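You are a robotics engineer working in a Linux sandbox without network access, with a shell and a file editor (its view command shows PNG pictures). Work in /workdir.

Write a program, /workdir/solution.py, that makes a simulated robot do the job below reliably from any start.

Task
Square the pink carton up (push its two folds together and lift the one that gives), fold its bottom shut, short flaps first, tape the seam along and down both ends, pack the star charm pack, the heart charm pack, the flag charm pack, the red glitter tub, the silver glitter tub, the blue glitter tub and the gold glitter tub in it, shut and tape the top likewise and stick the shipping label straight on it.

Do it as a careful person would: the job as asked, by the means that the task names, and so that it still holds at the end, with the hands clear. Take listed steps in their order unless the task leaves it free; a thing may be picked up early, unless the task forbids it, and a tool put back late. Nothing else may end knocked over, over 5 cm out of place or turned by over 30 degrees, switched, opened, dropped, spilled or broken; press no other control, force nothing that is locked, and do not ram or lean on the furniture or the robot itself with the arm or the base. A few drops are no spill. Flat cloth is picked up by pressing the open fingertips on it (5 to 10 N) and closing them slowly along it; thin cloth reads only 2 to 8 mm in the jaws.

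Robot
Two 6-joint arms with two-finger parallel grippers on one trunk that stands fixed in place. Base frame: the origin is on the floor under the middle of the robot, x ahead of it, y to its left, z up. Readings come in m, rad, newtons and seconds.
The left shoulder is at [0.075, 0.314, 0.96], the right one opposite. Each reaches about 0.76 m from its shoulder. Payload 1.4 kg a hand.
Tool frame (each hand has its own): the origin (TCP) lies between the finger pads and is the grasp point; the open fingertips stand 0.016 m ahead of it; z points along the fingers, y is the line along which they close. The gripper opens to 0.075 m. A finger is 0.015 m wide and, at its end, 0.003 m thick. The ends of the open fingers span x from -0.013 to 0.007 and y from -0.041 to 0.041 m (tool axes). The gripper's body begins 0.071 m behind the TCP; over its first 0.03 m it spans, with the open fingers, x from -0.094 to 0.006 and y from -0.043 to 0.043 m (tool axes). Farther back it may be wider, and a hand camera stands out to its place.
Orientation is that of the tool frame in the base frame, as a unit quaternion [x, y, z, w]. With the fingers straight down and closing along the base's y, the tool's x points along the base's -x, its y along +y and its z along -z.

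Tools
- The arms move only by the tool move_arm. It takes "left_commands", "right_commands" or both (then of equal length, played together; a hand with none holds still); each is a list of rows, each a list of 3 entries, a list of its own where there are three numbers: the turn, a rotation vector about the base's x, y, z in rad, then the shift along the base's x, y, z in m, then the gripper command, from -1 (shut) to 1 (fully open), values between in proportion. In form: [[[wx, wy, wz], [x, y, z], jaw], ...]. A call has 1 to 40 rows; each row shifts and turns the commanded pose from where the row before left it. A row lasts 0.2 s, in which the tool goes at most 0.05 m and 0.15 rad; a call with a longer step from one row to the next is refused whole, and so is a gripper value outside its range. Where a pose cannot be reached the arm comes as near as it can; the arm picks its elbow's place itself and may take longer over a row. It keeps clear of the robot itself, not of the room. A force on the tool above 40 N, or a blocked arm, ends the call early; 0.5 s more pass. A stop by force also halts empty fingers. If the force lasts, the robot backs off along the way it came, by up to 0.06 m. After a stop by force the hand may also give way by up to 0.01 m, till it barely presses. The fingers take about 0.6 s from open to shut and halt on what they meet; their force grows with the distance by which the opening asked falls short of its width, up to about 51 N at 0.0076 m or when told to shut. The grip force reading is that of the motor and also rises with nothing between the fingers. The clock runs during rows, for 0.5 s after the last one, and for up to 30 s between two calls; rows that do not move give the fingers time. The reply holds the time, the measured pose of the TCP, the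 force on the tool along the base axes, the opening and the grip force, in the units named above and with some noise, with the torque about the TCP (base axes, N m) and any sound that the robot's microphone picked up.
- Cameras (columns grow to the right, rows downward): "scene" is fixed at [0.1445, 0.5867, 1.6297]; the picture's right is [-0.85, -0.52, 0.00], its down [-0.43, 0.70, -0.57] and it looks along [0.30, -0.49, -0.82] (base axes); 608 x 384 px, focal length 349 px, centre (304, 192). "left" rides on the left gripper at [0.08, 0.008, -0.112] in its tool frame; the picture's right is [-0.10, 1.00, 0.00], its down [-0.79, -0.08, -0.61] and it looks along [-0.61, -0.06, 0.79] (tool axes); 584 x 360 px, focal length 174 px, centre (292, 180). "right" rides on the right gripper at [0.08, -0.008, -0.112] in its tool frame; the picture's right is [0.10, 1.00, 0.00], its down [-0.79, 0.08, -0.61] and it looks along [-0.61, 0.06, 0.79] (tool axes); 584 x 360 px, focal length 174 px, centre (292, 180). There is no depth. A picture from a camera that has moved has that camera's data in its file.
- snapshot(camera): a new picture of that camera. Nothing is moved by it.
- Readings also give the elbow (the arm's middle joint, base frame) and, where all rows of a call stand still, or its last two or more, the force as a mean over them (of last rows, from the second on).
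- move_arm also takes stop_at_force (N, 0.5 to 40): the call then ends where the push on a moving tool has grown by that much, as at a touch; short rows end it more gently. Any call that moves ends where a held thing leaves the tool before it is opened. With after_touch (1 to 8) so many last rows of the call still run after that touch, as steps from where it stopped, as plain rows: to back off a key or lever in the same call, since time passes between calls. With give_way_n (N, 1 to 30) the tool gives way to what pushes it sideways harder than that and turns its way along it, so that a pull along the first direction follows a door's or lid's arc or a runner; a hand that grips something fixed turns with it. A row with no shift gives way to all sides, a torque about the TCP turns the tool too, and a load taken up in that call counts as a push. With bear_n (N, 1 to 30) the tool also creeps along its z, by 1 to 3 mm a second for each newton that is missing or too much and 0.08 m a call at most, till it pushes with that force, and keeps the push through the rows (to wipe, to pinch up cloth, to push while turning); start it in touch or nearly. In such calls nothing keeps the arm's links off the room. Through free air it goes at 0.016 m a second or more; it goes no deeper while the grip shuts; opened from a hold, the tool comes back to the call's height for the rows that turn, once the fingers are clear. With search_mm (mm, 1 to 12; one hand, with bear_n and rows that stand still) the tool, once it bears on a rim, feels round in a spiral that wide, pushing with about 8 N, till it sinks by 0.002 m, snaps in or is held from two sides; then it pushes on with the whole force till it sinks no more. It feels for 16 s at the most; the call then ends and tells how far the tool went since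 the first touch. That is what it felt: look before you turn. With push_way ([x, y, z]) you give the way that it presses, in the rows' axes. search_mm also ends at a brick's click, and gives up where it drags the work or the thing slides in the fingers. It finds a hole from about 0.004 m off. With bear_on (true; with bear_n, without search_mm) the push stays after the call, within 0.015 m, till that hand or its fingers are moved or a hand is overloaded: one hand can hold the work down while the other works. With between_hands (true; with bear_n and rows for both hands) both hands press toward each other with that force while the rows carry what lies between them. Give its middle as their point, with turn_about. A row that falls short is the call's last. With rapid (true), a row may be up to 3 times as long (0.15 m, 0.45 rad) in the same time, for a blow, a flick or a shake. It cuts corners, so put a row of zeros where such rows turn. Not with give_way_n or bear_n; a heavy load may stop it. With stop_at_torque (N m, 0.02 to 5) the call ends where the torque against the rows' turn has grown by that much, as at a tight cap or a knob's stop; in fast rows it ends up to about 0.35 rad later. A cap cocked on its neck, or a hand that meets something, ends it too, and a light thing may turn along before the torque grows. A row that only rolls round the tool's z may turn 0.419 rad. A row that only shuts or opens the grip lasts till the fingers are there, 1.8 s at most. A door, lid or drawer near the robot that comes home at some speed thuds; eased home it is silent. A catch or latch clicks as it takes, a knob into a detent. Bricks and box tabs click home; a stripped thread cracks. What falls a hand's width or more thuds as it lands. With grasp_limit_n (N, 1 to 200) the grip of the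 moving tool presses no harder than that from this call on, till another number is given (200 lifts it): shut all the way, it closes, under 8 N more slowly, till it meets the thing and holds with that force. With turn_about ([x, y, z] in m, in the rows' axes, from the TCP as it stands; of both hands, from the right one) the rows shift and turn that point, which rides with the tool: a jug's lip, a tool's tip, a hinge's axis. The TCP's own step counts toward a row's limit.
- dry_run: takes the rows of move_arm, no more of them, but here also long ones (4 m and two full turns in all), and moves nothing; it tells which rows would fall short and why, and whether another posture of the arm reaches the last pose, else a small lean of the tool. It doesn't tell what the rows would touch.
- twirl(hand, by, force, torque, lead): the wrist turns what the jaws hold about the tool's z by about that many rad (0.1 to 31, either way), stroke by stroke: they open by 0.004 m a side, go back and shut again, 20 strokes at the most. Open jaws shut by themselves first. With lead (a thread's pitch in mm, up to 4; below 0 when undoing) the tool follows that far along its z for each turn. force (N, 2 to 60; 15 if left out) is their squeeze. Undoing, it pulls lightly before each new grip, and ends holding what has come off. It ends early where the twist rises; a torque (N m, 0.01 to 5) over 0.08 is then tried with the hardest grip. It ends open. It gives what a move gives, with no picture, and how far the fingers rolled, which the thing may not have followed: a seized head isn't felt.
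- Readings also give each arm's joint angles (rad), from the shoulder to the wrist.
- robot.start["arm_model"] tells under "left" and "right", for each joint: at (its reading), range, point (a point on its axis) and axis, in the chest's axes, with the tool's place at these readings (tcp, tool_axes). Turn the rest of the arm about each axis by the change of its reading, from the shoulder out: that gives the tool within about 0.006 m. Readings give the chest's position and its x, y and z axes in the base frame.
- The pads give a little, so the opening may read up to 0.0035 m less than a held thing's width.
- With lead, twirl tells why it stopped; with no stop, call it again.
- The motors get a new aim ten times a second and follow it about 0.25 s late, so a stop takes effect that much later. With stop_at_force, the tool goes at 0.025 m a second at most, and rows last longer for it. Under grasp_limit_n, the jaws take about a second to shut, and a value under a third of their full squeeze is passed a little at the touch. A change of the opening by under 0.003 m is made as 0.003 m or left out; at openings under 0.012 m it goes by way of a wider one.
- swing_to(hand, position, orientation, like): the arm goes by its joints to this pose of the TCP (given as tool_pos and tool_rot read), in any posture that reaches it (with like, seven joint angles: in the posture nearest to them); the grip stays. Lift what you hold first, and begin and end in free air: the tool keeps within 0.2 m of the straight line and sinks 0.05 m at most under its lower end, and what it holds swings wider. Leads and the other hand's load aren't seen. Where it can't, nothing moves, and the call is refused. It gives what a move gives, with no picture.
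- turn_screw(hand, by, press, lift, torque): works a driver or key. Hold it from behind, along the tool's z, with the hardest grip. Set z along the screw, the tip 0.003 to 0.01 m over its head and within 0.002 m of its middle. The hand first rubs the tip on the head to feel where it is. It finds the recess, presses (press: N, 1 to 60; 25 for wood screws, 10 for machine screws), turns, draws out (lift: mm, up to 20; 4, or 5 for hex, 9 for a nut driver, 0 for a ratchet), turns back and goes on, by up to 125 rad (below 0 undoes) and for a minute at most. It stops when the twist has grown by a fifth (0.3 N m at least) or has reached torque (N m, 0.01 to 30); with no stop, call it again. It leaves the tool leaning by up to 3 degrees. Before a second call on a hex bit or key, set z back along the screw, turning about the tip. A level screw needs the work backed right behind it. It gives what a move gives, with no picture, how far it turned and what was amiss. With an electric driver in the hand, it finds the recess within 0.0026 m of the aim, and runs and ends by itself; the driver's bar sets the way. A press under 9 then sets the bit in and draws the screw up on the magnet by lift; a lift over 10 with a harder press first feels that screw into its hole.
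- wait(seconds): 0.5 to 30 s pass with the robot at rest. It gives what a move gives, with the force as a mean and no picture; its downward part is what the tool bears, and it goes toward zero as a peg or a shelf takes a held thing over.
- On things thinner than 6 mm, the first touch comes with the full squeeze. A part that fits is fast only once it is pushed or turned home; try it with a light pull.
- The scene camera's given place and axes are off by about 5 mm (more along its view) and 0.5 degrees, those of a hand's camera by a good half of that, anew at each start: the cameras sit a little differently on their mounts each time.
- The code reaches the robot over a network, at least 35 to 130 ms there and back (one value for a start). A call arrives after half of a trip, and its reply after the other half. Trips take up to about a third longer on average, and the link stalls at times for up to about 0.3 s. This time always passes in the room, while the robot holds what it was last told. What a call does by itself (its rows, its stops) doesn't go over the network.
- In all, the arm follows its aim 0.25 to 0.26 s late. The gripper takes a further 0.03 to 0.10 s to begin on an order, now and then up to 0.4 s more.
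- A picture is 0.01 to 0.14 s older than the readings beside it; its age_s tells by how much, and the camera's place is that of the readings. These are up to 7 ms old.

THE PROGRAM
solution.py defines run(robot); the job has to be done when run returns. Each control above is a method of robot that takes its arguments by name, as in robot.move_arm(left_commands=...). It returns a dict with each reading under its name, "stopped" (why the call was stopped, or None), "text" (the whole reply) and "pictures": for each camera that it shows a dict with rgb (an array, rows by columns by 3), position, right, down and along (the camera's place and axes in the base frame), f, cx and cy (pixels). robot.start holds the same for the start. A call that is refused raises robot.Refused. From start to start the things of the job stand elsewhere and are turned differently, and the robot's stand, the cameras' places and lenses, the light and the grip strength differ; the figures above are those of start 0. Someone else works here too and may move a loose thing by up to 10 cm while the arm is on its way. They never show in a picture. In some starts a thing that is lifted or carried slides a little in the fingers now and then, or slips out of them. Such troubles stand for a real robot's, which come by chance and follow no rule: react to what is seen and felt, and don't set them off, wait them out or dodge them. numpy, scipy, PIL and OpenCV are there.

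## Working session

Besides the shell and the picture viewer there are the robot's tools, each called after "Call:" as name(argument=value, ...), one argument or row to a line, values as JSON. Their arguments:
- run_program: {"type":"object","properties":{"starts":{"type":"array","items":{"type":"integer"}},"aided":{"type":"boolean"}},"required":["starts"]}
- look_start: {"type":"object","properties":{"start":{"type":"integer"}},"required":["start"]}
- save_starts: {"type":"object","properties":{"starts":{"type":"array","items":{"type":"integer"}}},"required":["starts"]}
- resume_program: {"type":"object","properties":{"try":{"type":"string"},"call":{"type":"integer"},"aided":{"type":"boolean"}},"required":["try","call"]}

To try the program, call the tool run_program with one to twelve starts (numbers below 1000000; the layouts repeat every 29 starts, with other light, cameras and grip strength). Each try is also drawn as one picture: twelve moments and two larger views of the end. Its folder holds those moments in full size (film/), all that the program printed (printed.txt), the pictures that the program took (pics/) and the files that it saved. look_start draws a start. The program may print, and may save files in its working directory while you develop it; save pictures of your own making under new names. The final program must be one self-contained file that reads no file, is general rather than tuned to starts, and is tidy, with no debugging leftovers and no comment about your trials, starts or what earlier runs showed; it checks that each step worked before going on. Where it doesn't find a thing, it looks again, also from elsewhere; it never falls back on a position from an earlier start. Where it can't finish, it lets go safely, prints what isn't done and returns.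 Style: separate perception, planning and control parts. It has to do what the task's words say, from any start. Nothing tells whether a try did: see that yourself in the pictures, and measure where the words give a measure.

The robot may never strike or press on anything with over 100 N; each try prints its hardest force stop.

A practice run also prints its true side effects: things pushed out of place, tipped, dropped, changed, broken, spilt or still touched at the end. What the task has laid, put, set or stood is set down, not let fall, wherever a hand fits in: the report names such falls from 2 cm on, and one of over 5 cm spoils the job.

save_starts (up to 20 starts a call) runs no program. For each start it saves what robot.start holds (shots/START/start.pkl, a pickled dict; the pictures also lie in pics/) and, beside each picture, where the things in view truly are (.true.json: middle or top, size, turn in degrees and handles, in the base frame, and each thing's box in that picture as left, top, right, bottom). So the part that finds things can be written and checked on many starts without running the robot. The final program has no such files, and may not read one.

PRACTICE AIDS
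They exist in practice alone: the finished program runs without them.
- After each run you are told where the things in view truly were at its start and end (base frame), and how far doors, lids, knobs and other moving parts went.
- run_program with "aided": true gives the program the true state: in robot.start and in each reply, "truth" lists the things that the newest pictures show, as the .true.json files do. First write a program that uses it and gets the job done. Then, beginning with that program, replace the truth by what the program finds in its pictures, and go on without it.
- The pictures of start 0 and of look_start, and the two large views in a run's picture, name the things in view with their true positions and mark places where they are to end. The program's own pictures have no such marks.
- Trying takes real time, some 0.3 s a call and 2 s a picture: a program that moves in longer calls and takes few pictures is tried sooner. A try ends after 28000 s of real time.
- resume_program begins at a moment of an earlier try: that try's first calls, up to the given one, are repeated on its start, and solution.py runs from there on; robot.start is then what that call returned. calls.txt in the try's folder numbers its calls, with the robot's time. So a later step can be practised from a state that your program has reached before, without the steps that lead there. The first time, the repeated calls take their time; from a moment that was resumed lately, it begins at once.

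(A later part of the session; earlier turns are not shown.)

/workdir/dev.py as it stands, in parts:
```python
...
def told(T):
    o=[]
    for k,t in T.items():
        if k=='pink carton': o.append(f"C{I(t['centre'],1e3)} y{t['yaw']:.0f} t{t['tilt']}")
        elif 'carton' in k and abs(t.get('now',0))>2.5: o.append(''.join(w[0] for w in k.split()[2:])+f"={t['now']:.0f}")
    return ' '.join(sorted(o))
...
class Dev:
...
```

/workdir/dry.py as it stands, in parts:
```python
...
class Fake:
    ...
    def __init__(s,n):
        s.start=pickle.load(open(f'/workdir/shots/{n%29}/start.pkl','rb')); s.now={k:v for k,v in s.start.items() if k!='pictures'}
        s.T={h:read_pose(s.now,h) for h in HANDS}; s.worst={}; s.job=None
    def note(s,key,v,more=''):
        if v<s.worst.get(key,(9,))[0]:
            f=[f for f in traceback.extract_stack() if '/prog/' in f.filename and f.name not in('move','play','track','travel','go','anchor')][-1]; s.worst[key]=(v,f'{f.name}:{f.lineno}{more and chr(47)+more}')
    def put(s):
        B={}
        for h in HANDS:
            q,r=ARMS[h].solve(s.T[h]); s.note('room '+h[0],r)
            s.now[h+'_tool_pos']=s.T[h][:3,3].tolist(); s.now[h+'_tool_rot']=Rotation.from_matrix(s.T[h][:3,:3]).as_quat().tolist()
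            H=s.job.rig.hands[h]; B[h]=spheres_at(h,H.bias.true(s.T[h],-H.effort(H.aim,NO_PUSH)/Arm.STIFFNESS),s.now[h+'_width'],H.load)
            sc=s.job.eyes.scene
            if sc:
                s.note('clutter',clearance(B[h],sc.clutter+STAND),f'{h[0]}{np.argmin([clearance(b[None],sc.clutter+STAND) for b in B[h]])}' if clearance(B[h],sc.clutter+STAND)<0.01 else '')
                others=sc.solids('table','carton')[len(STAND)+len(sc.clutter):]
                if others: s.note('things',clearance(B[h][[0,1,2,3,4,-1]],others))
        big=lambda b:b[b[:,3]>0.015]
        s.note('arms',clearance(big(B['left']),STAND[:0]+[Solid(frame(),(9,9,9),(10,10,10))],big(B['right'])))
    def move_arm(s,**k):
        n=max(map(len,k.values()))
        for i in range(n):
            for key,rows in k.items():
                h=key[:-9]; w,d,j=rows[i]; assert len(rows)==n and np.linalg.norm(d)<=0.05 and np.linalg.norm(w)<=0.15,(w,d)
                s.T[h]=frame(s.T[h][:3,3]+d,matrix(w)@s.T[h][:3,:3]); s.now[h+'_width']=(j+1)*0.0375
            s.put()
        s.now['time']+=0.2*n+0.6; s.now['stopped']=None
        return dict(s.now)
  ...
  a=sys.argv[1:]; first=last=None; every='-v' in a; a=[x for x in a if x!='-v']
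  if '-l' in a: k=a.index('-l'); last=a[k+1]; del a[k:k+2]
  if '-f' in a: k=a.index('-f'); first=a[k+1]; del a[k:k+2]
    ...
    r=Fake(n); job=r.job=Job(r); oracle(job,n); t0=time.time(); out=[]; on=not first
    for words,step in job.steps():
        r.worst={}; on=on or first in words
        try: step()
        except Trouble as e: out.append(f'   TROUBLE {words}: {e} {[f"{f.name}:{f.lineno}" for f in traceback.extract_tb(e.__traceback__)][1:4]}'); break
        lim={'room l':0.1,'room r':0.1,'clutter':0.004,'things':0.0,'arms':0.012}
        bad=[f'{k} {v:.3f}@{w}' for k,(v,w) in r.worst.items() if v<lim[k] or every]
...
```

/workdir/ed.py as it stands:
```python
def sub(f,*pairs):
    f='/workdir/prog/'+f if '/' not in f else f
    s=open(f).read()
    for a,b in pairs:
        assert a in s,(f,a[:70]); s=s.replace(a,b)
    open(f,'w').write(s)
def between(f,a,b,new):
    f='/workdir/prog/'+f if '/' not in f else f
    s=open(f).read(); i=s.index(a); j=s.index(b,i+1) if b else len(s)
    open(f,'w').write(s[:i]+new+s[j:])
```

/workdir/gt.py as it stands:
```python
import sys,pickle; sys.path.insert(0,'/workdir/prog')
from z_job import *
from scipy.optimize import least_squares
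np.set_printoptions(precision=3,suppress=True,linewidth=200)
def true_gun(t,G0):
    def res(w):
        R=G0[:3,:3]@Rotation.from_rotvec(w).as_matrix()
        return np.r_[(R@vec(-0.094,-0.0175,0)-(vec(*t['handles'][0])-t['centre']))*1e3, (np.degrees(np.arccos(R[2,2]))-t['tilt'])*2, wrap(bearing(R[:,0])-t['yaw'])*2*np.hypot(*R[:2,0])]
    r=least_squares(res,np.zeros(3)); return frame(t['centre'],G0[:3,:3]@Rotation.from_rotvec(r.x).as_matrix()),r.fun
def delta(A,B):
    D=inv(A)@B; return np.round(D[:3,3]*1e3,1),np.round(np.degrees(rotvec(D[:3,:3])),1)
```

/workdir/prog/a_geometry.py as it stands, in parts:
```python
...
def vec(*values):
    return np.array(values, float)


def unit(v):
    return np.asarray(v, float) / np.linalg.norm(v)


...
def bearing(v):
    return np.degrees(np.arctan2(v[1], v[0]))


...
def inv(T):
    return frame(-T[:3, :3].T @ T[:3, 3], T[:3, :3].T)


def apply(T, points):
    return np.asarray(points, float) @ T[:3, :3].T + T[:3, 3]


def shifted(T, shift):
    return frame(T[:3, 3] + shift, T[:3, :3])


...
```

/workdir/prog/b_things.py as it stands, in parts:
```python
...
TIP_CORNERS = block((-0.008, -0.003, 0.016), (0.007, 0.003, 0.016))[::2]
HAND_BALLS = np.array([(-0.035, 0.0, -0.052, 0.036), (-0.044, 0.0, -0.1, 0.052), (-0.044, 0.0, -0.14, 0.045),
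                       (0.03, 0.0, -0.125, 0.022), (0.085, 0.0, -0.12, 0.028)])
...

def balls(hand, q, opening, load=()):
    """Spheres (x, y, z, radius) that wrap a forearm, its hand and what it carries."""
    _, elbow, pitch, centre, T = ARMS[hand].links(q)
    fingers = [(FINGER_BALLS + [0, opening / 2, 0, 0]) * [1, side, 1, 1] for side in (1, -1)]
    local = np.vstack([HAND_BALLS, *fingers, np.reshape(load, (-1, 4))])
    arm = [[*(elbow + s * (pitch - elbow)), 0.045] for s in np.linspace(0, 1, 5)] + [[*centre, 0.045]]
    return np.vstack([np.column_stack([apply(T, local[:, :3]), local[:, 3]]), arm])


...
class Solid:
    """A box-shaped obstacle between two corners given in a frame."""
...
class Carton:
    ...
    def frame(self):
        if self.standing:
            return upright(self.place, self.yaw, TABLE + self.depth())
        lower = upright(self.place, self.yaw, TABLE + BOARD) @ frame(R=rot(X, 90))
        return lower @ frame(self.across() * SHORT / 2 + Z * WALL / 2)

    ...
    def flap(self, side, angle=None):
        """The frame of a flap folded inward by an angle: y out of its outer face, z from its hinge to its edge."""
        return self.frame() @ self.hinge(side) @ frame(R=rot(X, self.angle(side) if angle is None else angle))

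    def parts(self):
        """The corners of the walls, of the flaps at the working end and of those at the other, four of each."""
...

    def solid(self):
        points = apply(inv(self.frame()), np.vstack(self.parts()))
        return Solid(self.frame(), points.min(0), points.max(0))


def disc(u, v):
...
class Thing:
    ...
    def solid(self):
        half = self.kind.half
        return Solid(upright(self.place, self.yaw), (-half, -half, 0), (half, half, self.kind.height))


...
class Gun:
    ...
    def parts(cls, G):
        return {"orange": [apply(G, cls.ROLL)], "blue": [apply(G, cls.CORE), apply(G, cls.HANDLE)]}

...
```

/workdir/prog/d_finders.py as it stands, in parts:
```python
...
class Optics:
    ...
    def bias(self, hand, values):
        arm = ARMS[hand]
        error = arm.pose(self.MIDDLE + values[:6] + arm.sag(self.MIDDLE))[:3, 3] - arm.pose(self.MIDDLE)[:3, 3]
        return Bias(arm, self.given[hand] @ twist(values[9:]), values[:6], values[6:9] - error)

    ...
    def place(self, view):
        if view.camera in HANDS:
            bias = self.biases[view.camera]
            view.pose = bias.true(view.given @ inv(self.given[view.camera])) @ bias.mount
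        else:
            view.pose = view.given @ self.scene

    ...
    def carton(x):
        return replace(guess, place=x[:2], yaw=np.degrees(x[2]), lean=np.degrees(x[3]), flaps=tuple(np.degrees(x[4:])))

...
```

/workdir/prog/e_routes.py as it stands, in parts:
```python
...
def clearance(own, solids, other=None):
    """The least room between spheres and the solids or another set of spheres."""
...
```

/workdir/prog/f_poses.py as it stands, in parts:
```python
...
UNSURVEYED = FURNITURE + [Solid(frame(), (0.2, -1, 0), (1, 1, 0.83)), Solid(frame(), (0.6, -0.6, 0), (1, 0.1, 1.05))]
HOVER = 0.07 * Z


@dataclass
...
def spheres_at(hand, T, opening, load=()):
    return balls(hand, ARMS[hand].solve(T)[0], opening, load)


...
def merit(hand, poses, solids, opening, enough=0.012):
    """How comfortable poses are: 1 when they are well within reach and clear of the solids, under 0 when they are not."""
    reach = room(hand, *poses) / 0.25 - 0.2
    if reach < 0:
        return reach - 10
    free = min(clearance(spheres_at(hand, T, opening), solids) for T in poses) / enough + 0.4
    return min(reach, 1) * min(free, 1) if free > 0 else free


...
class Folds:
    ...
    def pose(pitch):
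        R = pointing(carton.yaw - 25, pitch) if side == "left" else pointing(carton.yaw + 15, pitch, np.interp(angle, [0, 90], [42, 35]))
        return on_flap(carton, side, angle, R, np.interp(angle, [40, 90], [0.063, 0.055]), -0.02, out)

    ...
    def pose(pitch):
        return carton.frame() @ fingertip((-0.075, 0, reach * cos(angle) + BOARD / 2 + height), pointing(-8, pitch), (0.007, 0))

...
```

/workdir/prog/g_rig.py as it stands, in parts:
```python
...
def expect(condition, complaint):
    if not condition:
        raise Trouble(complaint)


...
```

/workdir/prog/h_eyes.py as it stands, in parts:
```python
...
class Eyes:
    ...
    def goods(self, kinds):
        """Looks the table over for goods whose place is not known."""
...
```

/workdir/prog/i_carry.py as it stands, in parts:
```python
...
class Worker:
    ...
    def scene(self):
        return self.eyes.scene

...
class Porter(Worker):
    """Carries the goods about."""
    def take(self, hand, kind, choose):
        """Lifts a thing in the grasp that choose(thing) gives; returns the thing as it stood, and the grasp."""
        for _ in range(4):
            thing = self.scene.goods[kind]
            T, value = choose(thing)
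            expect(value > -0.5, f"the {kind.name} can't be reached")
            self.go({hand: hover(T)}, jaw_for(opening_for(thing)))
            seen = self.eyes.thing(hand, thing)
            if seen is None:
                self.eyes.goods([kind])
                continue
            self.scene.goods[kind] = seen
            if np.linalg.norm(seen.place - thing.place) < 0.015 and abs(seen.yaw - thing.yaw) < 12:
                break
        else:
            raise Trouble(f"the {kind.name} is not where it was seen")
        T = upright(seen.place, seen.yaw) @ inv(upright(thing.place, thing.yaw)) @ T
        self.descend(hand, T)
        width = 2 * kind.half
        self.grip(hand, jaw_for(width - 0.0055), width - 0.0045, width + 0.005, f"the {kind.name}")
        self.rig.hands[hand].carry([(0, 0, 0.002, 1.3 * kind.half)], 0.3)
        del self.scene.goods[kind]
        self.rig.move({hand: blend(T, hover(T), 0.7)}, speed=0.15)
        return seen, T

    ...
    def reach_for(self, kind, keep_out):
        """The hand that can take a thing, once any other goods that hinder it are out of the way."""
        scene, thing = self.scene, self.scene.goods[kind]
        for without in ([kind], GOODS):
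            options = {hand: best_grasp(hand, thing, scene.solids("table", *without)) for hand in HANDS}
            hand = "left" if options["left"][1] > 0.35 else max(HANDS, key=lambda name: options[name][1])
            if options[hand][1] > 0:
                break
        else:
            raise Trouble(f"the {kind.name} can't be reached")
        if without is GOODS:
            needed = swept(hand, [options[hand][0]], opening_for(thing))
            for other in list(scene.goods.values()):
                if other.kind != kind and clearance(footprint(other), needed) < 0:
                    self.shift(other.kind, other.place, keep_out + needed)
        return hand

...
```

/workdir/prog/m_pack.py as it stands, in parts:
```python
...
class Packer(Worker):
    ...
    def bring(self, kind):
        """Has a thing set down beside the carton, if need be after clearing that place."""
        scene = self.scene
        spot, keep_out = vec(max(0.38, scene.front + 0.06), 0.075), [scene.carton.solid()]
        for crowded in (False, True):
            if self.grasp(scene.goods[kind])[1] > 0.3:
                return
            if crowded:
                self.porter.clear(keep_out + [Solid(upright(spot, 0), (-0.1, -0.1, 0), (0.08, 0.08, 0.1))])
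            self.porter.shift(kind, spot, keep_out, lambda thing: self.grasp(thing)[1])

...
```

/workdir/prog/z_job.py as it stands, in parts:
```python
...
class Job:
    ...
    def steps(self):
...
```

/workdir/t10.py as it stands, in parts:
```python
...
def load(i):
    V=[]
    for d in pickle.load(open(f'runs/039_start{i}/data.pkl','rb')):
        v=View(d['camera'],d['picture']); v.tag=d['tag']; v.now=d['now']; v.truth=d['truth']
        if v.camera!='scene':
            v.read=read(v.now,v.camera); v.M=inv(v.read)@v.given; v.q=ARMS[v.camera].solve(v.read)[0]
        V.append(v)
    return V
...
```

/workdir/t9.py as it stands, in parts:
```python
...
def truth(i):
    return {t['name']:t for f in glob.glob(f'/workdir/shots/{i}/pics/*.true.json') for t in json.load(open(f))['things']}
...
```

```bash
cd /workdir; cat runs/052_start10/printed.txt | cut -c1-200 | grep -v "^ *\.$" | head -90
```

```text
   carton [1, 2, 3] (507,-162) y-85 l-2 f(5,-16,2,3) a0.74 n277 err(0,0,0) -0.4 | C(583,-153,793) y-85 t90 btf=-16 bw=92 lbf=90 lw=88 rw=88
[532] flare:22 l(477,-65,910) e(-4,3,-4) F(0,0,1) w0 r(496,-257,917) e(-2,0,1) F(0,0,1) w0 | C(583,-153,793) y-85 t90 btf=-16 lw=88 rw=88
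[533] flare:24 l(481,-51,910) e(2,-3,-4) F(5,-7,1) w0 r(503,-278,914) e(3,1,-1) F(-7,3,-2) w0 | C(585,-152,794) y-85 t90 btf=-16 ltf=-9 lw=88 rtf=-9 rw=88
[534] flare:24 l(476,-35,908) e(-1,-4,-3) F(5,-10,-1) w0 r(503,-292,912) e(1,5,0) F(-1,5,1) w0 | C(581,-156,793) y-85 t89 btf=-16 lbf=90 ltf=-26 lw=88 rtf=-14 rw=88
[535] flare:24 l(475,-19,901) e(-1,-3,-3) F(5,-9,0) w0 r(503,-308,903) e(-2,3,0) F(0,4,3) w0 | C(582,-155,792) y-85 t90 btf=-16 ltf=-42 lw=88 rbf=90 rtf=-34 rw=88
[536] flare:24 l(472,0,892) e(-2,6,-3) F(4,-5,2) w0 r(504,-319,894) e(-2,2,-1) F(0,4,3) w0 | C(582,-156,793) y-85 t90 btf=-16 lbf=90 ltf=-60 lw=88 rbf=90 rtf=-49 rw=88
[538] flare:24 l(471,7,887) e(-2,9,-3) F(4,-5,2) w0 r(505,-326,887) e(-1,-1,-2) F(3,4,3) w0 | C(582,-157,793) y-85 t90 btf=-16 lbf=90 ltf=-67 lw=88 rbf=90 rtf=-58 rw=88
[540] flare:27 l(480,-41,965) e(2,-2,0) F(-5,6,-2) w0 r(506,-289,966) e(4,0,1) F(-4,-1,-1) w0 | C(582,-159,793) y-85 t90 btf=-16 ltf=-32 lw=88 rtf=-27 rw=88
   carton [4, 5, 6] (504,-168) y-85 l-2 f(5,-12,-21,3) a0.73 n228 err(-2,1,0) 0.3 | C(582,-159,793) y-85 t90 bbf=90 btf=-16 bw=92 lbf=90 ltf=-32 lw=88 rbf=90 rtf=-27 rw=88
   carton [4, 5, 6] (504,-168) y-85 l-2 f(5,-12,-21,3) a0.73 n228 err(-2,1,0) 0.3 | C(582,-159,793) y-85 t90 bbf=90 btf=-16 bw=92 lbf=90 ltf=-32 lw=88 rbf=90 rtf=-27 rw=88
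     left=1     right=-17     near=-34     far=-29   carton [4, 5, 6] (505,-169) y-85 l-2 f(4,-13,-33,-27) a0.71 n226 err(-1,0,0) 0.3 | C(582,-159,793) y-85 t90 bbf=90 btf=-16 bw=92 lbf=90 ltf=-32 lw=
     left=1     right=-18     near=-34     far=-29== 14 open its top wide: t=544.8 call 509
   star charm pack [7] (601,65) s0.97 err(-7,1) 0 z0.753 t0
[554] descend:23 l(582,64,784) e(-4,1,-3) F(-4,3,2) w74 | C(582,-159,793) y-85 t90 fbf=90 lbf=90 ltf=-32 lw=88
[555] descend:24 l(593,64,767) e(1,0,-1) F(-5,2,2) w74 | C(582,-159,793) y-85 t90 fbf=90 lbf=90 ltf=-32 lw=88
[556] descend:25 l(593,64,762) e(1,0,0) F(-6,2,2) w74 | C(582,-159,793) y-85 t90 fbf=90 lbf=90 ltf=-32 lw=88
[558] grip:28 l(594,62,763) e(2,-1,0) F(0,-1,2) w48 | C(582,-159,793) y-85 t90 fbf=90 lbf=90 ltf=-32 lw=88
[559] take:63 l(588,59,812) e(6,-3,0) F(5,-2,-2) w48 | C(582,-159,793) y-85 t90 fbf=90 lbf=90 ltf=-32 lw=88
[564] descend:23 l(375,60,784) e(-2,3,-3) F(-2,1,1) w48 | C(582,-159,793) y-85 t90 bbf=90 btf=-16 bw=92 lbf=90 ltf=-32 lw=88
[565] descend:24 l(381,54,768) e(0,-1,0) F(-2,3,2) w48 | C(582,-159,793) y-85 t90 bbf=90 btf=-16 bw=92 lbf=90 ltf=-32 lw=88
[566] descend:25 l(384,53,765) e(2,-1,3) F(-2,1,3) w48 | C(582,-159,793) y-85 t90 bbf=90 btf=-16 bw=92 lbf=90 ltf=-32 lw=88
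[568] let_go:34 l(383,55,763) e(2,0,1) F(0,-1,2) w74 | C(582,-159,793) y-85 t90 bbf=90 btf=-16 bw=92 lbf=90 ltf=-32 lw=88
[569] let_go:35 l(372,62,835) e(4,-1,3) F(2,-2,-2) w74 | C(582,-159,793) y-85 t90 btf=-16 bw=92 lbf=90 ltf=-32 lw=88 rtf=-27
   star charm pack [8] (393,47) s0.93 err(-5,1) 0 z0.753 t0
   star charm pack [9] (397,48) s0.90 err(-1,2) 0 z0.753 t0
[580] descend:23 r(392,49,790) e(-3,0,1) F(-1,-2,2) w74 | C(582,-159,793) y-85 t90 bbf=90 btf=-16 bw=92 lbf=90 ltf=-32 lw=88
[581] descend:24 r(398,48,771) e(1,0,1) F(-2,-5,2) w74 | C(582,-159,793) y-85 t90 bbf=90 btf=-16 bw=92 lbf=90 ltf=-32 lw=88
[582] descend:25 r(398,49,765) e(1,1,0) F(-2,-3,2) w74 | C(582,-159,793) y-85 t90 bbf=90 bw=92 fbf=90 lbf=90 ltf=-32 lw=88
[584] grip:28 r(399,49,765) e(2,1,0) F(1,1,1) w48 | C(582,-159,793) y-85 t90 bbf=90 bw=92 fbf=90 lbf=90 ltf=-32 lw=88
[585] take:63 r(397,54,809) e(4,3,-5) F(1,0,-2) w48 | C(582,-159,793) y-85 t90 bbf=90 btf=-16 bw=92 lbf=90 ltf=-32 lw=88
   carton [10, 11] (505,-168) y-85 l-2 f(3,-14,-31,-29) a0.87 n163 err(0,0,0) 0.1 | C(582,-159,793) y-85 t90 btf=-16 bw=92 ltf=-32 lw=88 rtf=-27
[597] stow:56 r(501,-115,962) e(0,0,0) F(-6,-1,-1) w48 | C(582,-159,793) y-85 t90 btf=-16 bw=92 ltf=-32 lw=88 rtf=-27
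[599] stow:56 r(507,-113,864) e(-4,-2,2) F(0,0,1) w48 | C(582,-159,793) y-85 t90 btf=-16 bw=92 lbf=90 ltf=-32 lw=88
[600] stow:56 r(527,-96,818) e(-3,3,0) F(-4,-2,0) w48 | C(582,-159,793) y-85 t90 bbf=90 fbf=90 lbf=90 ltf=-32 lw=88
[602] stow:57 r(536,-96,781) e(3,2,2) F(-4,0,1) w48 | C(583,-159,792) y-84 t90 bbf=90 bw=92 fbf=90 lbf=90 ltf=-32 lw=88
[603] stow:61 r(537,-96,781) e(4,2,2) F(-5,1,2) w58 | C(583,-159,792) y-85 t90 bbf=90 fbf=90 lbf=90 ltf=-32 lw=88
[606] stow:62 r(509,-114,959) e(8,1,-3) F(0,0,-2) w58 | C(583,-159,792) y-85 t90 btf=-16 bw=92 ltf=-32 lw=88 rtf=-27
== 15 pack the star charm pack: t=607.5 call 564
   heart charm pack [12] (480,187) s0.97 err(-3,0) 0 z0.753 t0
[616] descend:23 l(475,189,787) e(-4,1,0) F(-1,0,2) w74 | 
[617] descend:24 l(480,187,767) e(0,0,-1) F(-4,1,1) w74 | 
[618] descend:25 l(482,187,762) e(2,0,-1) F(-3,0,1) w74 | 
[619] grip:28 l(484,186,762) e(4,-1,-1) F(-5,1,0) w48 | 
[620] take:63 l(483,188,806) e(6,0,-6) F(1,-1,-3) w48 | 
[623] descend:23 l(386,52,787) e(-2,2,0) F(0,1,2) w48 | 
[624] descend:24 l(390,49,767) e(1,-1,-1) F(-2,2,2) w48 | 
[625] descend:25 l(390,49,762) e(1,-1,0) F(-4,4,4) w48 | 
[626] let_go:34 l(388,51,760) e(-1,1,-3) F(0,0,0) w74 | 
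[628] let_go:35 l(387,51,828) e(2,-1,-4) F(0,0,-1) w74 | 
   heart charm pack [13] (388,49) s0.95 err(-4,-1) 0 z0.753 t0
   heart charm pack [14] (390,52) s0.96 err(-2,2) 0 z0.753 t0
[639] descend:23 r(385,51,791) e(-4,-2,1) F(0,0,2) w74 | 
[640] descend:24 r(391,53,770) e(1,1,0) F(0,1,2) w74 | 
[641] descend:25 r(392,53,767) e(2,1,2) F(0,0,2) w74 | 
[643] grip:28 r(391,53,766) e(1,1,1) F(1,1,2) w48 | 
[644] take:63 r(389,57,809) e(3,3,-5) F(0,0,-2) w48 | 
   carton [15, 16] (503,-172) y-82 l-2 f(2,-14,-29,-26) a0.87 n159 err(0,2,1) -0.2 | C(579,-160,792) y-82 t90 btf=-16 bw=92 ltf=-26 rtf=-27 rw=88
[649] stow:56 r(508,-226,959) e(-2,-1,-3) F(6,2,0) w48 | 
[651] stow:56 r(517,-230,868) e(-3,-2,5) F(0,0,1) w48 | 
[652] stow:56 r(541,-236,817) e(1,-1,-1) F(0,1,2) w48 | 
[654] stow:57 r(545,-235,780) e(2,0,2) F(-4,-1,1) w48 | 
[655] stow:61 r(544,-234,779) e(1,0,0) F(2,2,0) w58 | 
[658] stow:62 r(516,-224,960) e(6,2,-3) F(0,0,-2) w58 | 
== 16 pack the heart charm pack: t=658.8 call 597
                                                                                                                                                                                                        
```

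View /workdir/runs/052_start10/film.png

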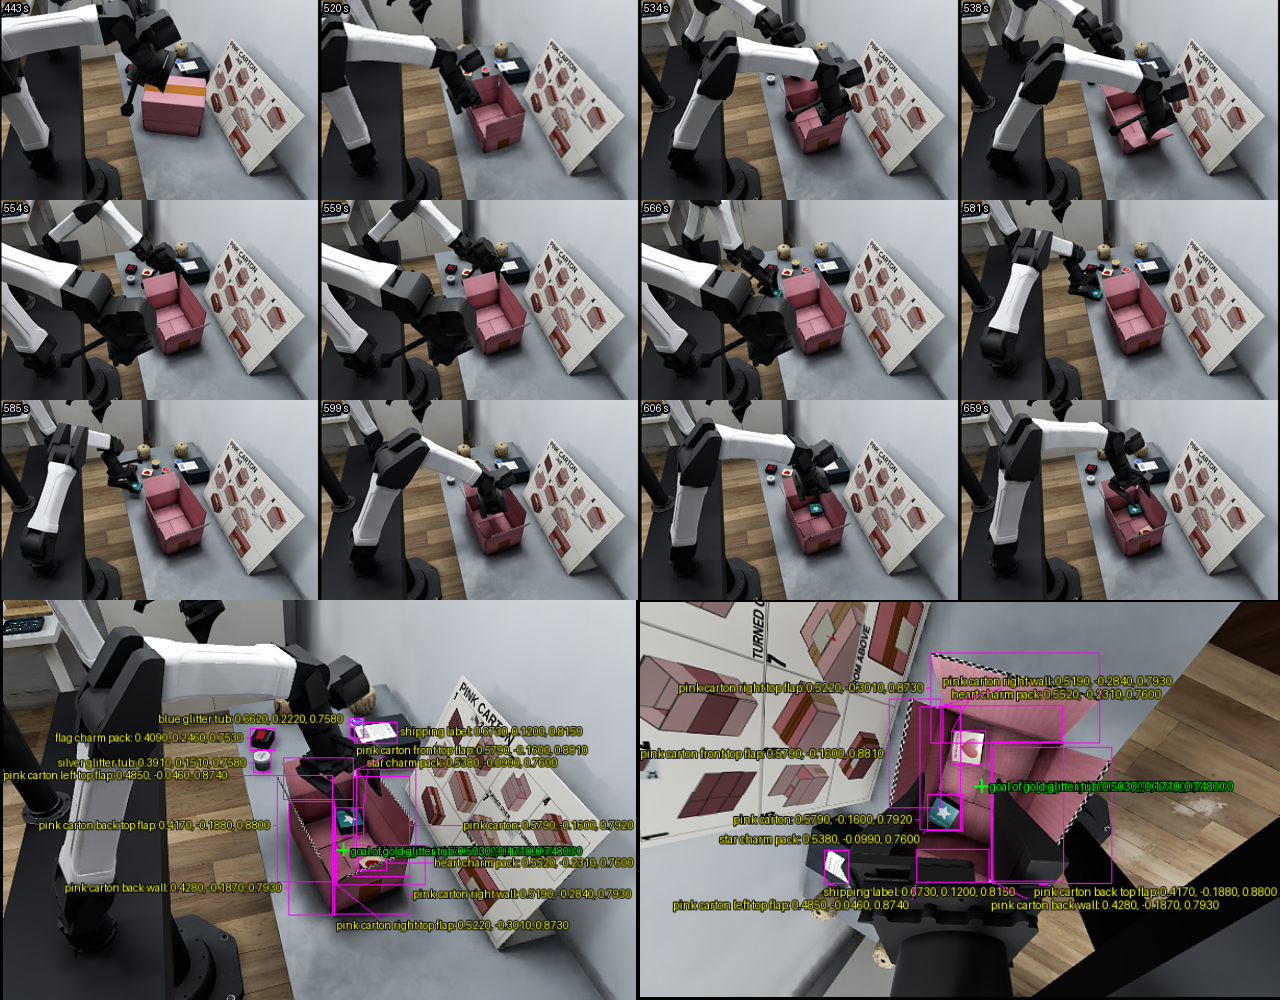

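```bash
cd /workdir; python3 - <<'E'
from ed import *
sub('./dry.py',('''        big=lambda''','''            if sc and any(f.name=='travel' for f in traceback.extract_stack()) and h in s.moving:
                P=[]
                for part in sc.carton.parts()[:8]:
                    F=frame(part[0],np.column_stack([unit(part[k]-part[0]) for k in (4,2,1)])); p=apply(inv(F),part); P.append(Solid(F,p.min(0),p.max(0)))
                s.note('carton',clearance(B[h],P),f'{h[0]}{np.argmin([clearance(b[None],P) for b in B[h]])}' if clearance(B[h],P)<0.01 else '')
        big=lambda'''),("        n=max(map(len,k.values()))\n","        n=max(map(len,k.values())); s.moving=[key[:-9] for key in k]\n"),("s.job=None","s.job=None; s.moving=[]"),("'arms':0.012}","'arms':0.012,'carton':0.008}"),
("    for words,step in job.steps():\n","""    done=[]
    if CK:
        c=pickle.load(open(CK,'rb')); job.rig.hands=c['hands']; job.eyes.scene=c['scene']; done=c['done']
        for name,d in c['own'].items(): (job if name=='job' else getattr(job,name)).__dict__.update(d)
        for h in HANDS: r.T[h]=job.rig.hands[h].sent
        r.put()
    for words,step in job.steps():
        if words in done: continue
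"""),("  if '-l' in a","  CK=None\n  if '-c' in a: k=a.index('-c'); CK=a[k+1]; del a[k:k+2]\n  if '-l' in a"))
E
python3 dry.py -c runs/052_start10/ck_14*.pkl -l gold 10; cat runs/052_start10/calls.txt | sed -n 565,590p | cut -c1-150
```

```text
565 611.5 s move_arm
566 614.2 s move_arm
567 614.3 s snapshot
568 615.6 s move_arm
569 616.6 s move_arm
570 617.5 s move_arm
571 619.1 s move_arm
572 620.2 s move_arm
573 622.4 s move_arm
574 623.2 s move_arm
575 624.3 s move_arm
576 625.1 s move_arm
577 626.4 s move_arm
578 627.7 s move_arm
579 627.9 s snapshot
580 631.1 s move_arm
581 637.3 s move_arm
582 637.5 s snapshot
583 638.7 s move_arm
584 640.0 s move_arm
585 640.8 s move_arm
586 642.6 s move_arm
587 643.7 s move_arm
588 647.7 s move_arm
589 647.9 s snapshot
590 648.1 s snapshotTraceback (most recent call last):
  File "/workdir/dry.py", line 75, in <module>
    r.put()
    ~~~~~^^
  File "/workdir/dry.py", line 24, in put
    q,r=ARMS[h].solve(s.T[h]); s.note('room '+h[0],r)
                               ~~~~~~^^^^^^^^^^^^^^^^
  File "/workdir/dry.py", line 20, in note
    f=[f for f in traceback.extract_stack() if '/prog/' in f.filename and f.name not in('move','play','track','travel','go','anchor')][-1]; s.worst[key]=(v,f'{f.name}:{f.lineno}{more and chr(47)+more}')
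      ~~~~~~~~~~~~~~~~~~~~~~~~~~~~~~~~~~~~~~~~~~~~~~~~~~~~~~~~~~~~~~~~~~~~~~~~~~~~~~~~~~~~~~~~~~~~~~~~~~~~~~~~~~~~~~~~~~~~~~~~~~~~~~~~^^^^
IndexError: list index out of range
```

```bash
cd /workdir; python3 - <<'E'
from ed import *
sub('./dry.py',("        r.put()\n    for words","""        for h in HANDS: r.now[h+'_tool_pos']=r.T[h][:3,3].tolist(); r.now[h+'_tool_rot']=Rotation.from_matrix(r.T[h][:3,:3]).as_quat().tolist()
    for words"""))
E
python3 dry.py -c runs/052_start10/ck_14*.pkl 10;  python3 dry.py 6 10 28
```

```text
10
t=467 cpu=17
   take the gun to tape the top: things -0.030@descend:25
6
t=804 cpu=29
   lay the gun aside: things -0.005@descend:25
   take the gun to tape the bottom: things -0.030@descend:25
   lay it on its side: clutter 0.003@close:18/l4
   start the top's first long flap: clutter -0.008@start_long_flap:125/l15
   take the gun to tape the top: things -0.030@descend:25
10
t=856 cpu=30
   lay the gun aside: things -0.005@descend:25
   take the gun to tape the bottom: things -0.030@descend:25
   take the gun to tape the top: things -0.030@descend:25
28
t=923 cpu=29
   lay the gun aside: things -0.005@descend:25
   take the gun to tape the bottom: things -0.030@descend:25
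   pack the flag charm pack: clutter -0.000@descend:23/l7
   start the top's first long flap: clutter -0.001@start_long_flap:125/l15
   take the gun to tape the top: things -0.030@descend:25
```

```bash
cd /workdir; python3 dry.py -v -c runs/052_start10/ck_15*.pkl -l heart 10; python3 - <<'E'
from gt import *
import glob
for k in (12,13,14,15,16):
    v=pickle.load(open(f'runs/052_start10/v{k:03d}.pkl','rb'))
    print(k,v.camera,{n.replace('pink carton','').strip():(t.get('now'),t.get('yaw')) for n,t in v.truth.items() if 'left top' in n or n=='pink carton'})
E
```

```text
10
t=45 cpu=1
   pack the heart charm pack: room l 0.560@shift:93, clutter 0.048@take:47, things 0.009@descend:25, room r 0.292@shift:93, carton 0.018@shift:97, arms 0.226@take:47
12 left {'': (None, -85.0), 'left top flap': (-32.5, None)}
13 left {'': (None, -82.0), 'left top flap': (-25.7, None)}
14 right {'': (None, -82.0), 'left top flap': (-25.7, None)}
15 scene {'': (None, -82.0), 'left top flap': (-25.7, None)}
16 right {'': (None, -82.0), 'left top flap': (-25.7, None)}
```

```bash
cd /workdir; python3 - <<'E'
from ed import *
between('b_things.py','HAND_BALLS =','def balls','''HAND_BALLS = np.array([*((x, y, -0.08, 0.027) for x in (-0.07, -0.018) for y in (-0.022, 0.022)), (-0.044, 0.0, -0.105, 0.045),
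                       (-0.044, 0.0, -0.14, 0.043), (0.03, 0.0, -0.125, 0.022), (0.085, 0.0, -0.12, 0.028)])
FINGER_BALLS = np.array([(-0.002, -0.002, 0.009, 0.008), (-0.008, -0.005, -0.008, 0.014), (-0.02, -0.004, -0.03, 0.023),
                         (-0.047, 0.001, -0.052, 0.02)])


''')
sub('./dry.py',('B[h][[0,1,2,3,4,-1]]','B[h][[0,1,2,3,4,5,6,7,-1]]'))
E
cat > t48.py <<'E'
from gt import *
import dry
c=pickle.load(open('runs/052_start10/ck_15_607.50.pkl','rb')) if False else pickle.load(open(__import__('glob').glob('runs/052_start10/ck_15*')[0],'rb'))
v=pickle.load(open('runs/052_start10/v013.pkl','rb')); T=v.pose@inv(c['hands']['left'].bias.mount)
print('hover pose',T[:3,3],'yaw',bearing(-T[:3,0]),'tilt',np.degrees(np.arccos(-T[2,2])))
P=[]
for part in c['scene'].carton.parts()[:8]:
    F=frame(part[0],np.column_stack([unit(part[k]-part[0]) for k in (4,2,1)])); p=apply(inv(F),part); P.append(Solid(F,p.min(0),p.max(0)))
for dz in (0,-0.02,-0.045,-0.07):
    B=spheres_at('left',shifted(T,dz*Z),0.074); d=[clearance(b[None],P) for b in B]; print(dz,np.argmin(d),min(d))
E
python3 t48.py; python3 dry.py -v -c runs/052_start10/ck_15*.pkl -l heart 10
```

```text
hover pose [0.385 0.052 0.828] yaw -26.99208720811462 tilt 12.215617390109273
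0 0 0.011684487430797825
-0.02 0 0.008031638098848822
-0.045 0 0.017431675432110962
-0.07 0 0.03022482440610366
10
t=45 cpu=3
   pack the heart charm pack: room l 0.560@shift:93, clutter 0.048@take:47, things 0.017@descend:25, room r 0.292@shift:93, carton 0.012@shift:97, arms 0.214@take:47
```

```bash
cd /workdir; python3 - <<'E'
from ed import *
sub('b_things.py',('for x in (-0.07, -0.018) for y in (-0.022, 0.022))','for x in (-0.074, -0.016) for y in (-0.026, 0.026))'),
('''    def solid(self):
        points = apply(inv(self.frame()), np.vstack(self.parts()))
        return Solid(self.frame(), points.min(0), points.max(0))''','''    def solid(self):
        """A box round the carton; a little wider where it stands open, as a hand may catch under a flap."""
        points = apply(inv(self.frame()), np.vstack(self.parts()))
        margin = vec(0.012, 0.012, 0) * (min(self.flaps) < -20)
        return Solid(self.frame(), points.min(0) - margin, points.max(0) + margin)'''))
sub('m_pack.py',('scene.front + 0.06), 0.075)','scene.front + 0.06), 0.085)'))
E
export OMP_NUM_THREADS=1; python3 dry.py 0 1 4 6 7 8 > /tmp/a.txt & python3 dry.py 10 14 19 20 28 > /tmp/b.txt; wait; cat /tmp/a.txt /tmp/b.txt | grep -v "things -0.0..@descend:25$"; cat > solution.py <<'E'
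import sys; sys.path.insert(0,'/workdir')
from dev import *
def run(robot):
    d=Dev(robot,verbose=("top's",),peek=("top's",))
    stow=d.job.packer.stow
    d.run(last="fold the top's long")
E
```

```text
0
t=854 cpu=29
   square the carton up: clutter 0.001@square:24/l1
   fold the bottom's short flaps: arms -0.009@fold_short_flaps:89
   fold the bottom's long flaps: arms 0.009@fold_long_flaps:143
   tape the bottom: arms 0.006@press:18
   fold the top's short flaps: arms -0.008@fold_short_flaps:89
   start the top's first long flap: clutter -0.001@start_long_flap:125/l20
   tape the top: arms 0.006@press:18
1
t=938 cpu=34
   fold the bottom's short flaps: arms -0.009@fold_short_flaps:89
   fold the bottom's long flaps: arms 0.012@fold_long_flaps:143
   fold the top's short flaps: arms -0.008@fold_short_flaps:89
   tape the top: arms 0.007@press:18
4
t=915 cpu=34
   square the carton up: clutter -0.022@square:24/l1
   fold the bottom's short flaps: arms -0.009@fold_short_flaps:89
   fold the bottom's long flaps: arms 0.009@fold_long_flaps:143
   tape the bottom: clutter -0.003@put:181/r17, arms 0.006@press:18
   lay it on its side: clutter 0.003@close:18/l7
   pack the star charm pack: clutter 0.002@descend:23/l7
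   pack the silver glitter tub: carton 0.006@take:47/r14
   fold the top's short flaps: arms -0.008@fold_short_flaps:89
   start the top's first long flap: clutter -0.008@start_long_flap:125/l20
   tape the top: arms 0.005@press:18
6
t=775 cpu=28
   square the carton up: things -0.005@square:36
   fold the bottom's short flaps: arms -0.009@fold_short_flaps:89
   fold the bottom's long flaps: arms 0.009@fold_long_flaps:143
   tape the bottom: arms 0.006@press:18
   lay it on its side: clutter 0.003@close:18/l7
   fold the top's short flaps: arms -0.008@fold_short_flaps:89
   start the top's first long flap: clutter -0.008@start_long_flap:125/l20
   tape the top: arms 0.005@press:18
7
t=488 cpu=20
   square the carton up: clutter -0.022@square:39/l7
   stand it bottom up: clutter -0.083@stand:48/r16, room r 0.089@stand:48
   fold the bottom's short flaps: arms -0.009@fold_short_flaps:89
   fold the bottom's long flaps: arms 0.009@fold_long_flaps:143
   tape the bottom: arms 0.006@press:18
   lay it on its side: clutter 0.003@close:18/l7
   TROUBLE pack the star charm pack: the goods stay in the way ['stow:49', 'bring:42', 'clear:119']
8
t=1010 cpu=42
   fold the bottom's short flaps: arms -0.009@fold_short_flaps:89
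   fold the bottom's long flaps: arms 0.012@fold_long_flaps:143
   pack the star charm pack: clutter -0.008@take:63/l7
   pack the red glitter tub: clutter -0.003@descend:24/l10
   fold the top's short flaps: arms -0.008@fold_short_flaps:89
   tape the top: arms 0.007@press:18
10
t=858 cpu=33
   fold the bottom's short flaps: arms -0.009@fold_short_flaps:89
   fold the bottom's long flaps: arms 0.012@fold_long_flaps:143
   fold the top's short flaps: arms -0.008@fold_short_flaps:89
   tape the top: arms 0.007@press:18
14
t=377 cpu=13
   fold the bottom's short flaps: arms -0.009@fold_short_flaps:89
   fold the bottom's long flaps: arms 0.012@fold_long_flaps:143
   TROUBLE pack the star charm pack: the star charm pack can't be reached ['stow:49', 'bring:43', 'shift:88']
19
t=958 cpu=33
   fold the bottom's short flaps: arms -0.009@fold_short_flaps:89
   fold the bottom's long flaps: arms 0.012@fold_long_flaps:143
   pack the star charm pack: clutter 0.002@let_go:35/l10
   pack the flag charm pack: clutter -0.004@descend:25/l15
   fold the top's short flaps: arms -0.008@fold_short_flaps:89
   tape the top: arms 0.007@press:18
20
t=884 cpu=31
   fold the bottom's short flaps: arms -0.009@fold_short_flaps:89
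   fold the bottom's long flaps: arms 0.012@fold_long_flaps:143
   fold the top's short flaps: arms -0.008@fold_short_flaps:89
   tape the top: arms 0.007@press:18
28
t=919 cpu=33
   fold the bottom's short flaps: arms -0.009@fold_short_flaps:89
   fold the bottom's long flaps: arms 0.009@fold_long_flaps:143
   tape the bottom: arms 0.006@press:18
   fold the top's short flaps: arms -0.008@fold_short_flaps:89
   start the top's first long flap: clutter -0.001@start_long_flap:125/l20
   tape the top: arms 0.006@press:18
```

```bash
cd /workdir; python3 - <<'E'
from ed import *
sub('i_carry.py',('''            if options[hand][1] > 0:
                break''','''            if options[hand][1] > (BRUSHING if without is GOODS else 0):
                break'''),('expect(value > -0.5,','expect(value > BRUSHING,'))
sub('f_poses.py',('HOVER = 0.07 * Z\n','HOVER = 0.07 * Z\nBRUSHING = -0.6\n'),('''under 0 when they are not."""''','''under 0 when they are not.

    Down to BRUSHING, only the generous wrapping of the hand is in the way, not the hand itself.
    """'''))
E
cat > dry_more.py <<'E'
if os.environ.get('TRACE'):
    _shift=Porter.shift
    def shift(self,kind,wanted,keep_out,fits=lambda t:1.0):
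        a=self.scene.goods[kind].place.copy(); _shift(self,kind,wanted,keep_out,fits); t=self.scene.goods[kind]
        print('    shift',kind.name,a,'->',t.place,'want',wanted,'fits %.2f'%fits(t))
    Porter.shift=shift
E
TRACE=1 python3 dry.py -f wide -l gold 7 14
```

```text
    shift red glitter tub [ 0.33 -0.01] -> [0.329 0.14 ] want [0.33 0.14] fits 1.00
    shift flag charm pack [ 0.486 -0.038] -> [0.464 0.05 ] want [0.486 0.14 ] fits 1.00
    shift gold glitter tub [ 0.39  -0.076] -> [0.299 0.215] want [0.39 0.14] fits 1.00
    shift silver glitter tub [ 0.517 -0.157] -> [0.509 0.14 ] want [0.5  0.14] fits 1.00
    shift star charm pack [0.508 0.215] -> [0.269 0.11 ] want [0.38  0.085] fits 0.11
    shift heart charm pack [0.412 0.144] -> [0.509 0.23 ] want [0.412 0.14 ] fits 1.00
    shift red glitter tub [0.329 0.14 ] -> [0.269 0.29 ] want [0.329 0.14 ] fits 1.00
    shift star charm pack [0.269 0.11 ] -> [0.509 0.32 ] want [0.269 0.14 ] fits 1.00
    shift blue glitter tub [0.324 0.059] -> [0.524 0.41 ] want [0.324 0.14 ] fits 1.00
    shift flag charm pack [0.464 0.05 ] -> [0.464 0.05 ] want [0.464 0.14 ] fits 1.00
    shift flag charm pack [0.464 0.05 ] -> [0.464 0.05 ] want [0.464 0.14 ] fits 1.00
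    shift flag charm pack [0.464 0.05 ] -> [0.464 0.05 ] want [0.464 0.14 ] fits 1.00
    shift flag charm pack [0.464 0.05 ] -> [0.464 0.05 ] want [0.464 0.14 ] fits 1.00
    shift flag charm pack [0.464 0.05 ] -> [0.464 0.05 ] want [0.464 0.14 ] fits 1.00
    shift flag charm pack [0.464 0.05 ] -> [0.464 0.05 ] want [0.464 0.14 ] fits 1.00
    shift flag charm pack [0.464 0.05 ] -> [0.464 0.05 ] want [0.464 0.14 ] fits 1.00
    shift flag charm pack [0.464 0.05 ] -> [0.464 0.05 ] want [0.464 0.14 ] fits 1.00
    shift flag charm pack [0.464 0.05 ] -> [0.464 0.05 ] want [0.464 0.14 ] fits 1.00
    shift flag charm pack [0.464 0.05 ] -> [0.464 0.05 ] want [0.464 0.14 ] fits 1.00
7
t=488 cpu=20
   TROUBLE pack the star charm pack: the goods stay in the way ['stow:49', 'bring:42', 'clear:119']
    shift gold glitter tub [ 0.497 -0.023] -> [0.404 0.17 ] want [0.497 0.14 ] fits 1.00
    shift red glitter tub [ 0.423 -0.049] -> [0.389 0.245] want [0.423 0.14 ] fits 1.00
    shift silver glitter tub [ 0.614 -0.095] -> [0.614 0.215] want [0.5  0.14] fits 1.00
    shift star charm pack [0.614 0.131] -> [0.614 0.131] want [0.394 0.085] fits -11.27
    shift gold glitter tub [0.404 0.17 ] -> [0.524 0.29 ] want [0.404 0.14 ] fits 1.00
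    shift heart charm pack [0.412 0.081] -> [0.539 0.38 ] want [0.412 0.14 ] fits 1.00
    shift star charm pack [0.614 0.131] -> [0.389 0.065] want [0.394 0.085] fits 1.00
    shift heart charm pack [0.539 0.38 ] -> [0.389 0.08 ] want [0.394 0.085] fits 1.00
    shift flag charm pack [0.522 0.068] -> [0.389 0.08 ] want [0.394 0.085] fits 1.00
    shift red glitter tub [0.389 0.245] -> [0.389 0.08 ] want [0.394 0.085] fits 1.00
    shift silver glitter tub [0.614 0.215] -> [0.389 0.08 ] want [0.394 0.085] fits 1.00
    shift blue glitter tub [0.614 0.002] -> [0.389 0.08 ] want [0.394 0.085] fits 1.00
    shift gold glitter tub [0.524 0.29 ] -> [0.389 0.08 ] want [0.394 0.085] fits 1.00
14
t=750 cpu=25
   pack the star charm pack: clutter -0.010@descend:25/l7
   pack the blue glitter tub: clutter -0.009@descend:24/l10
```

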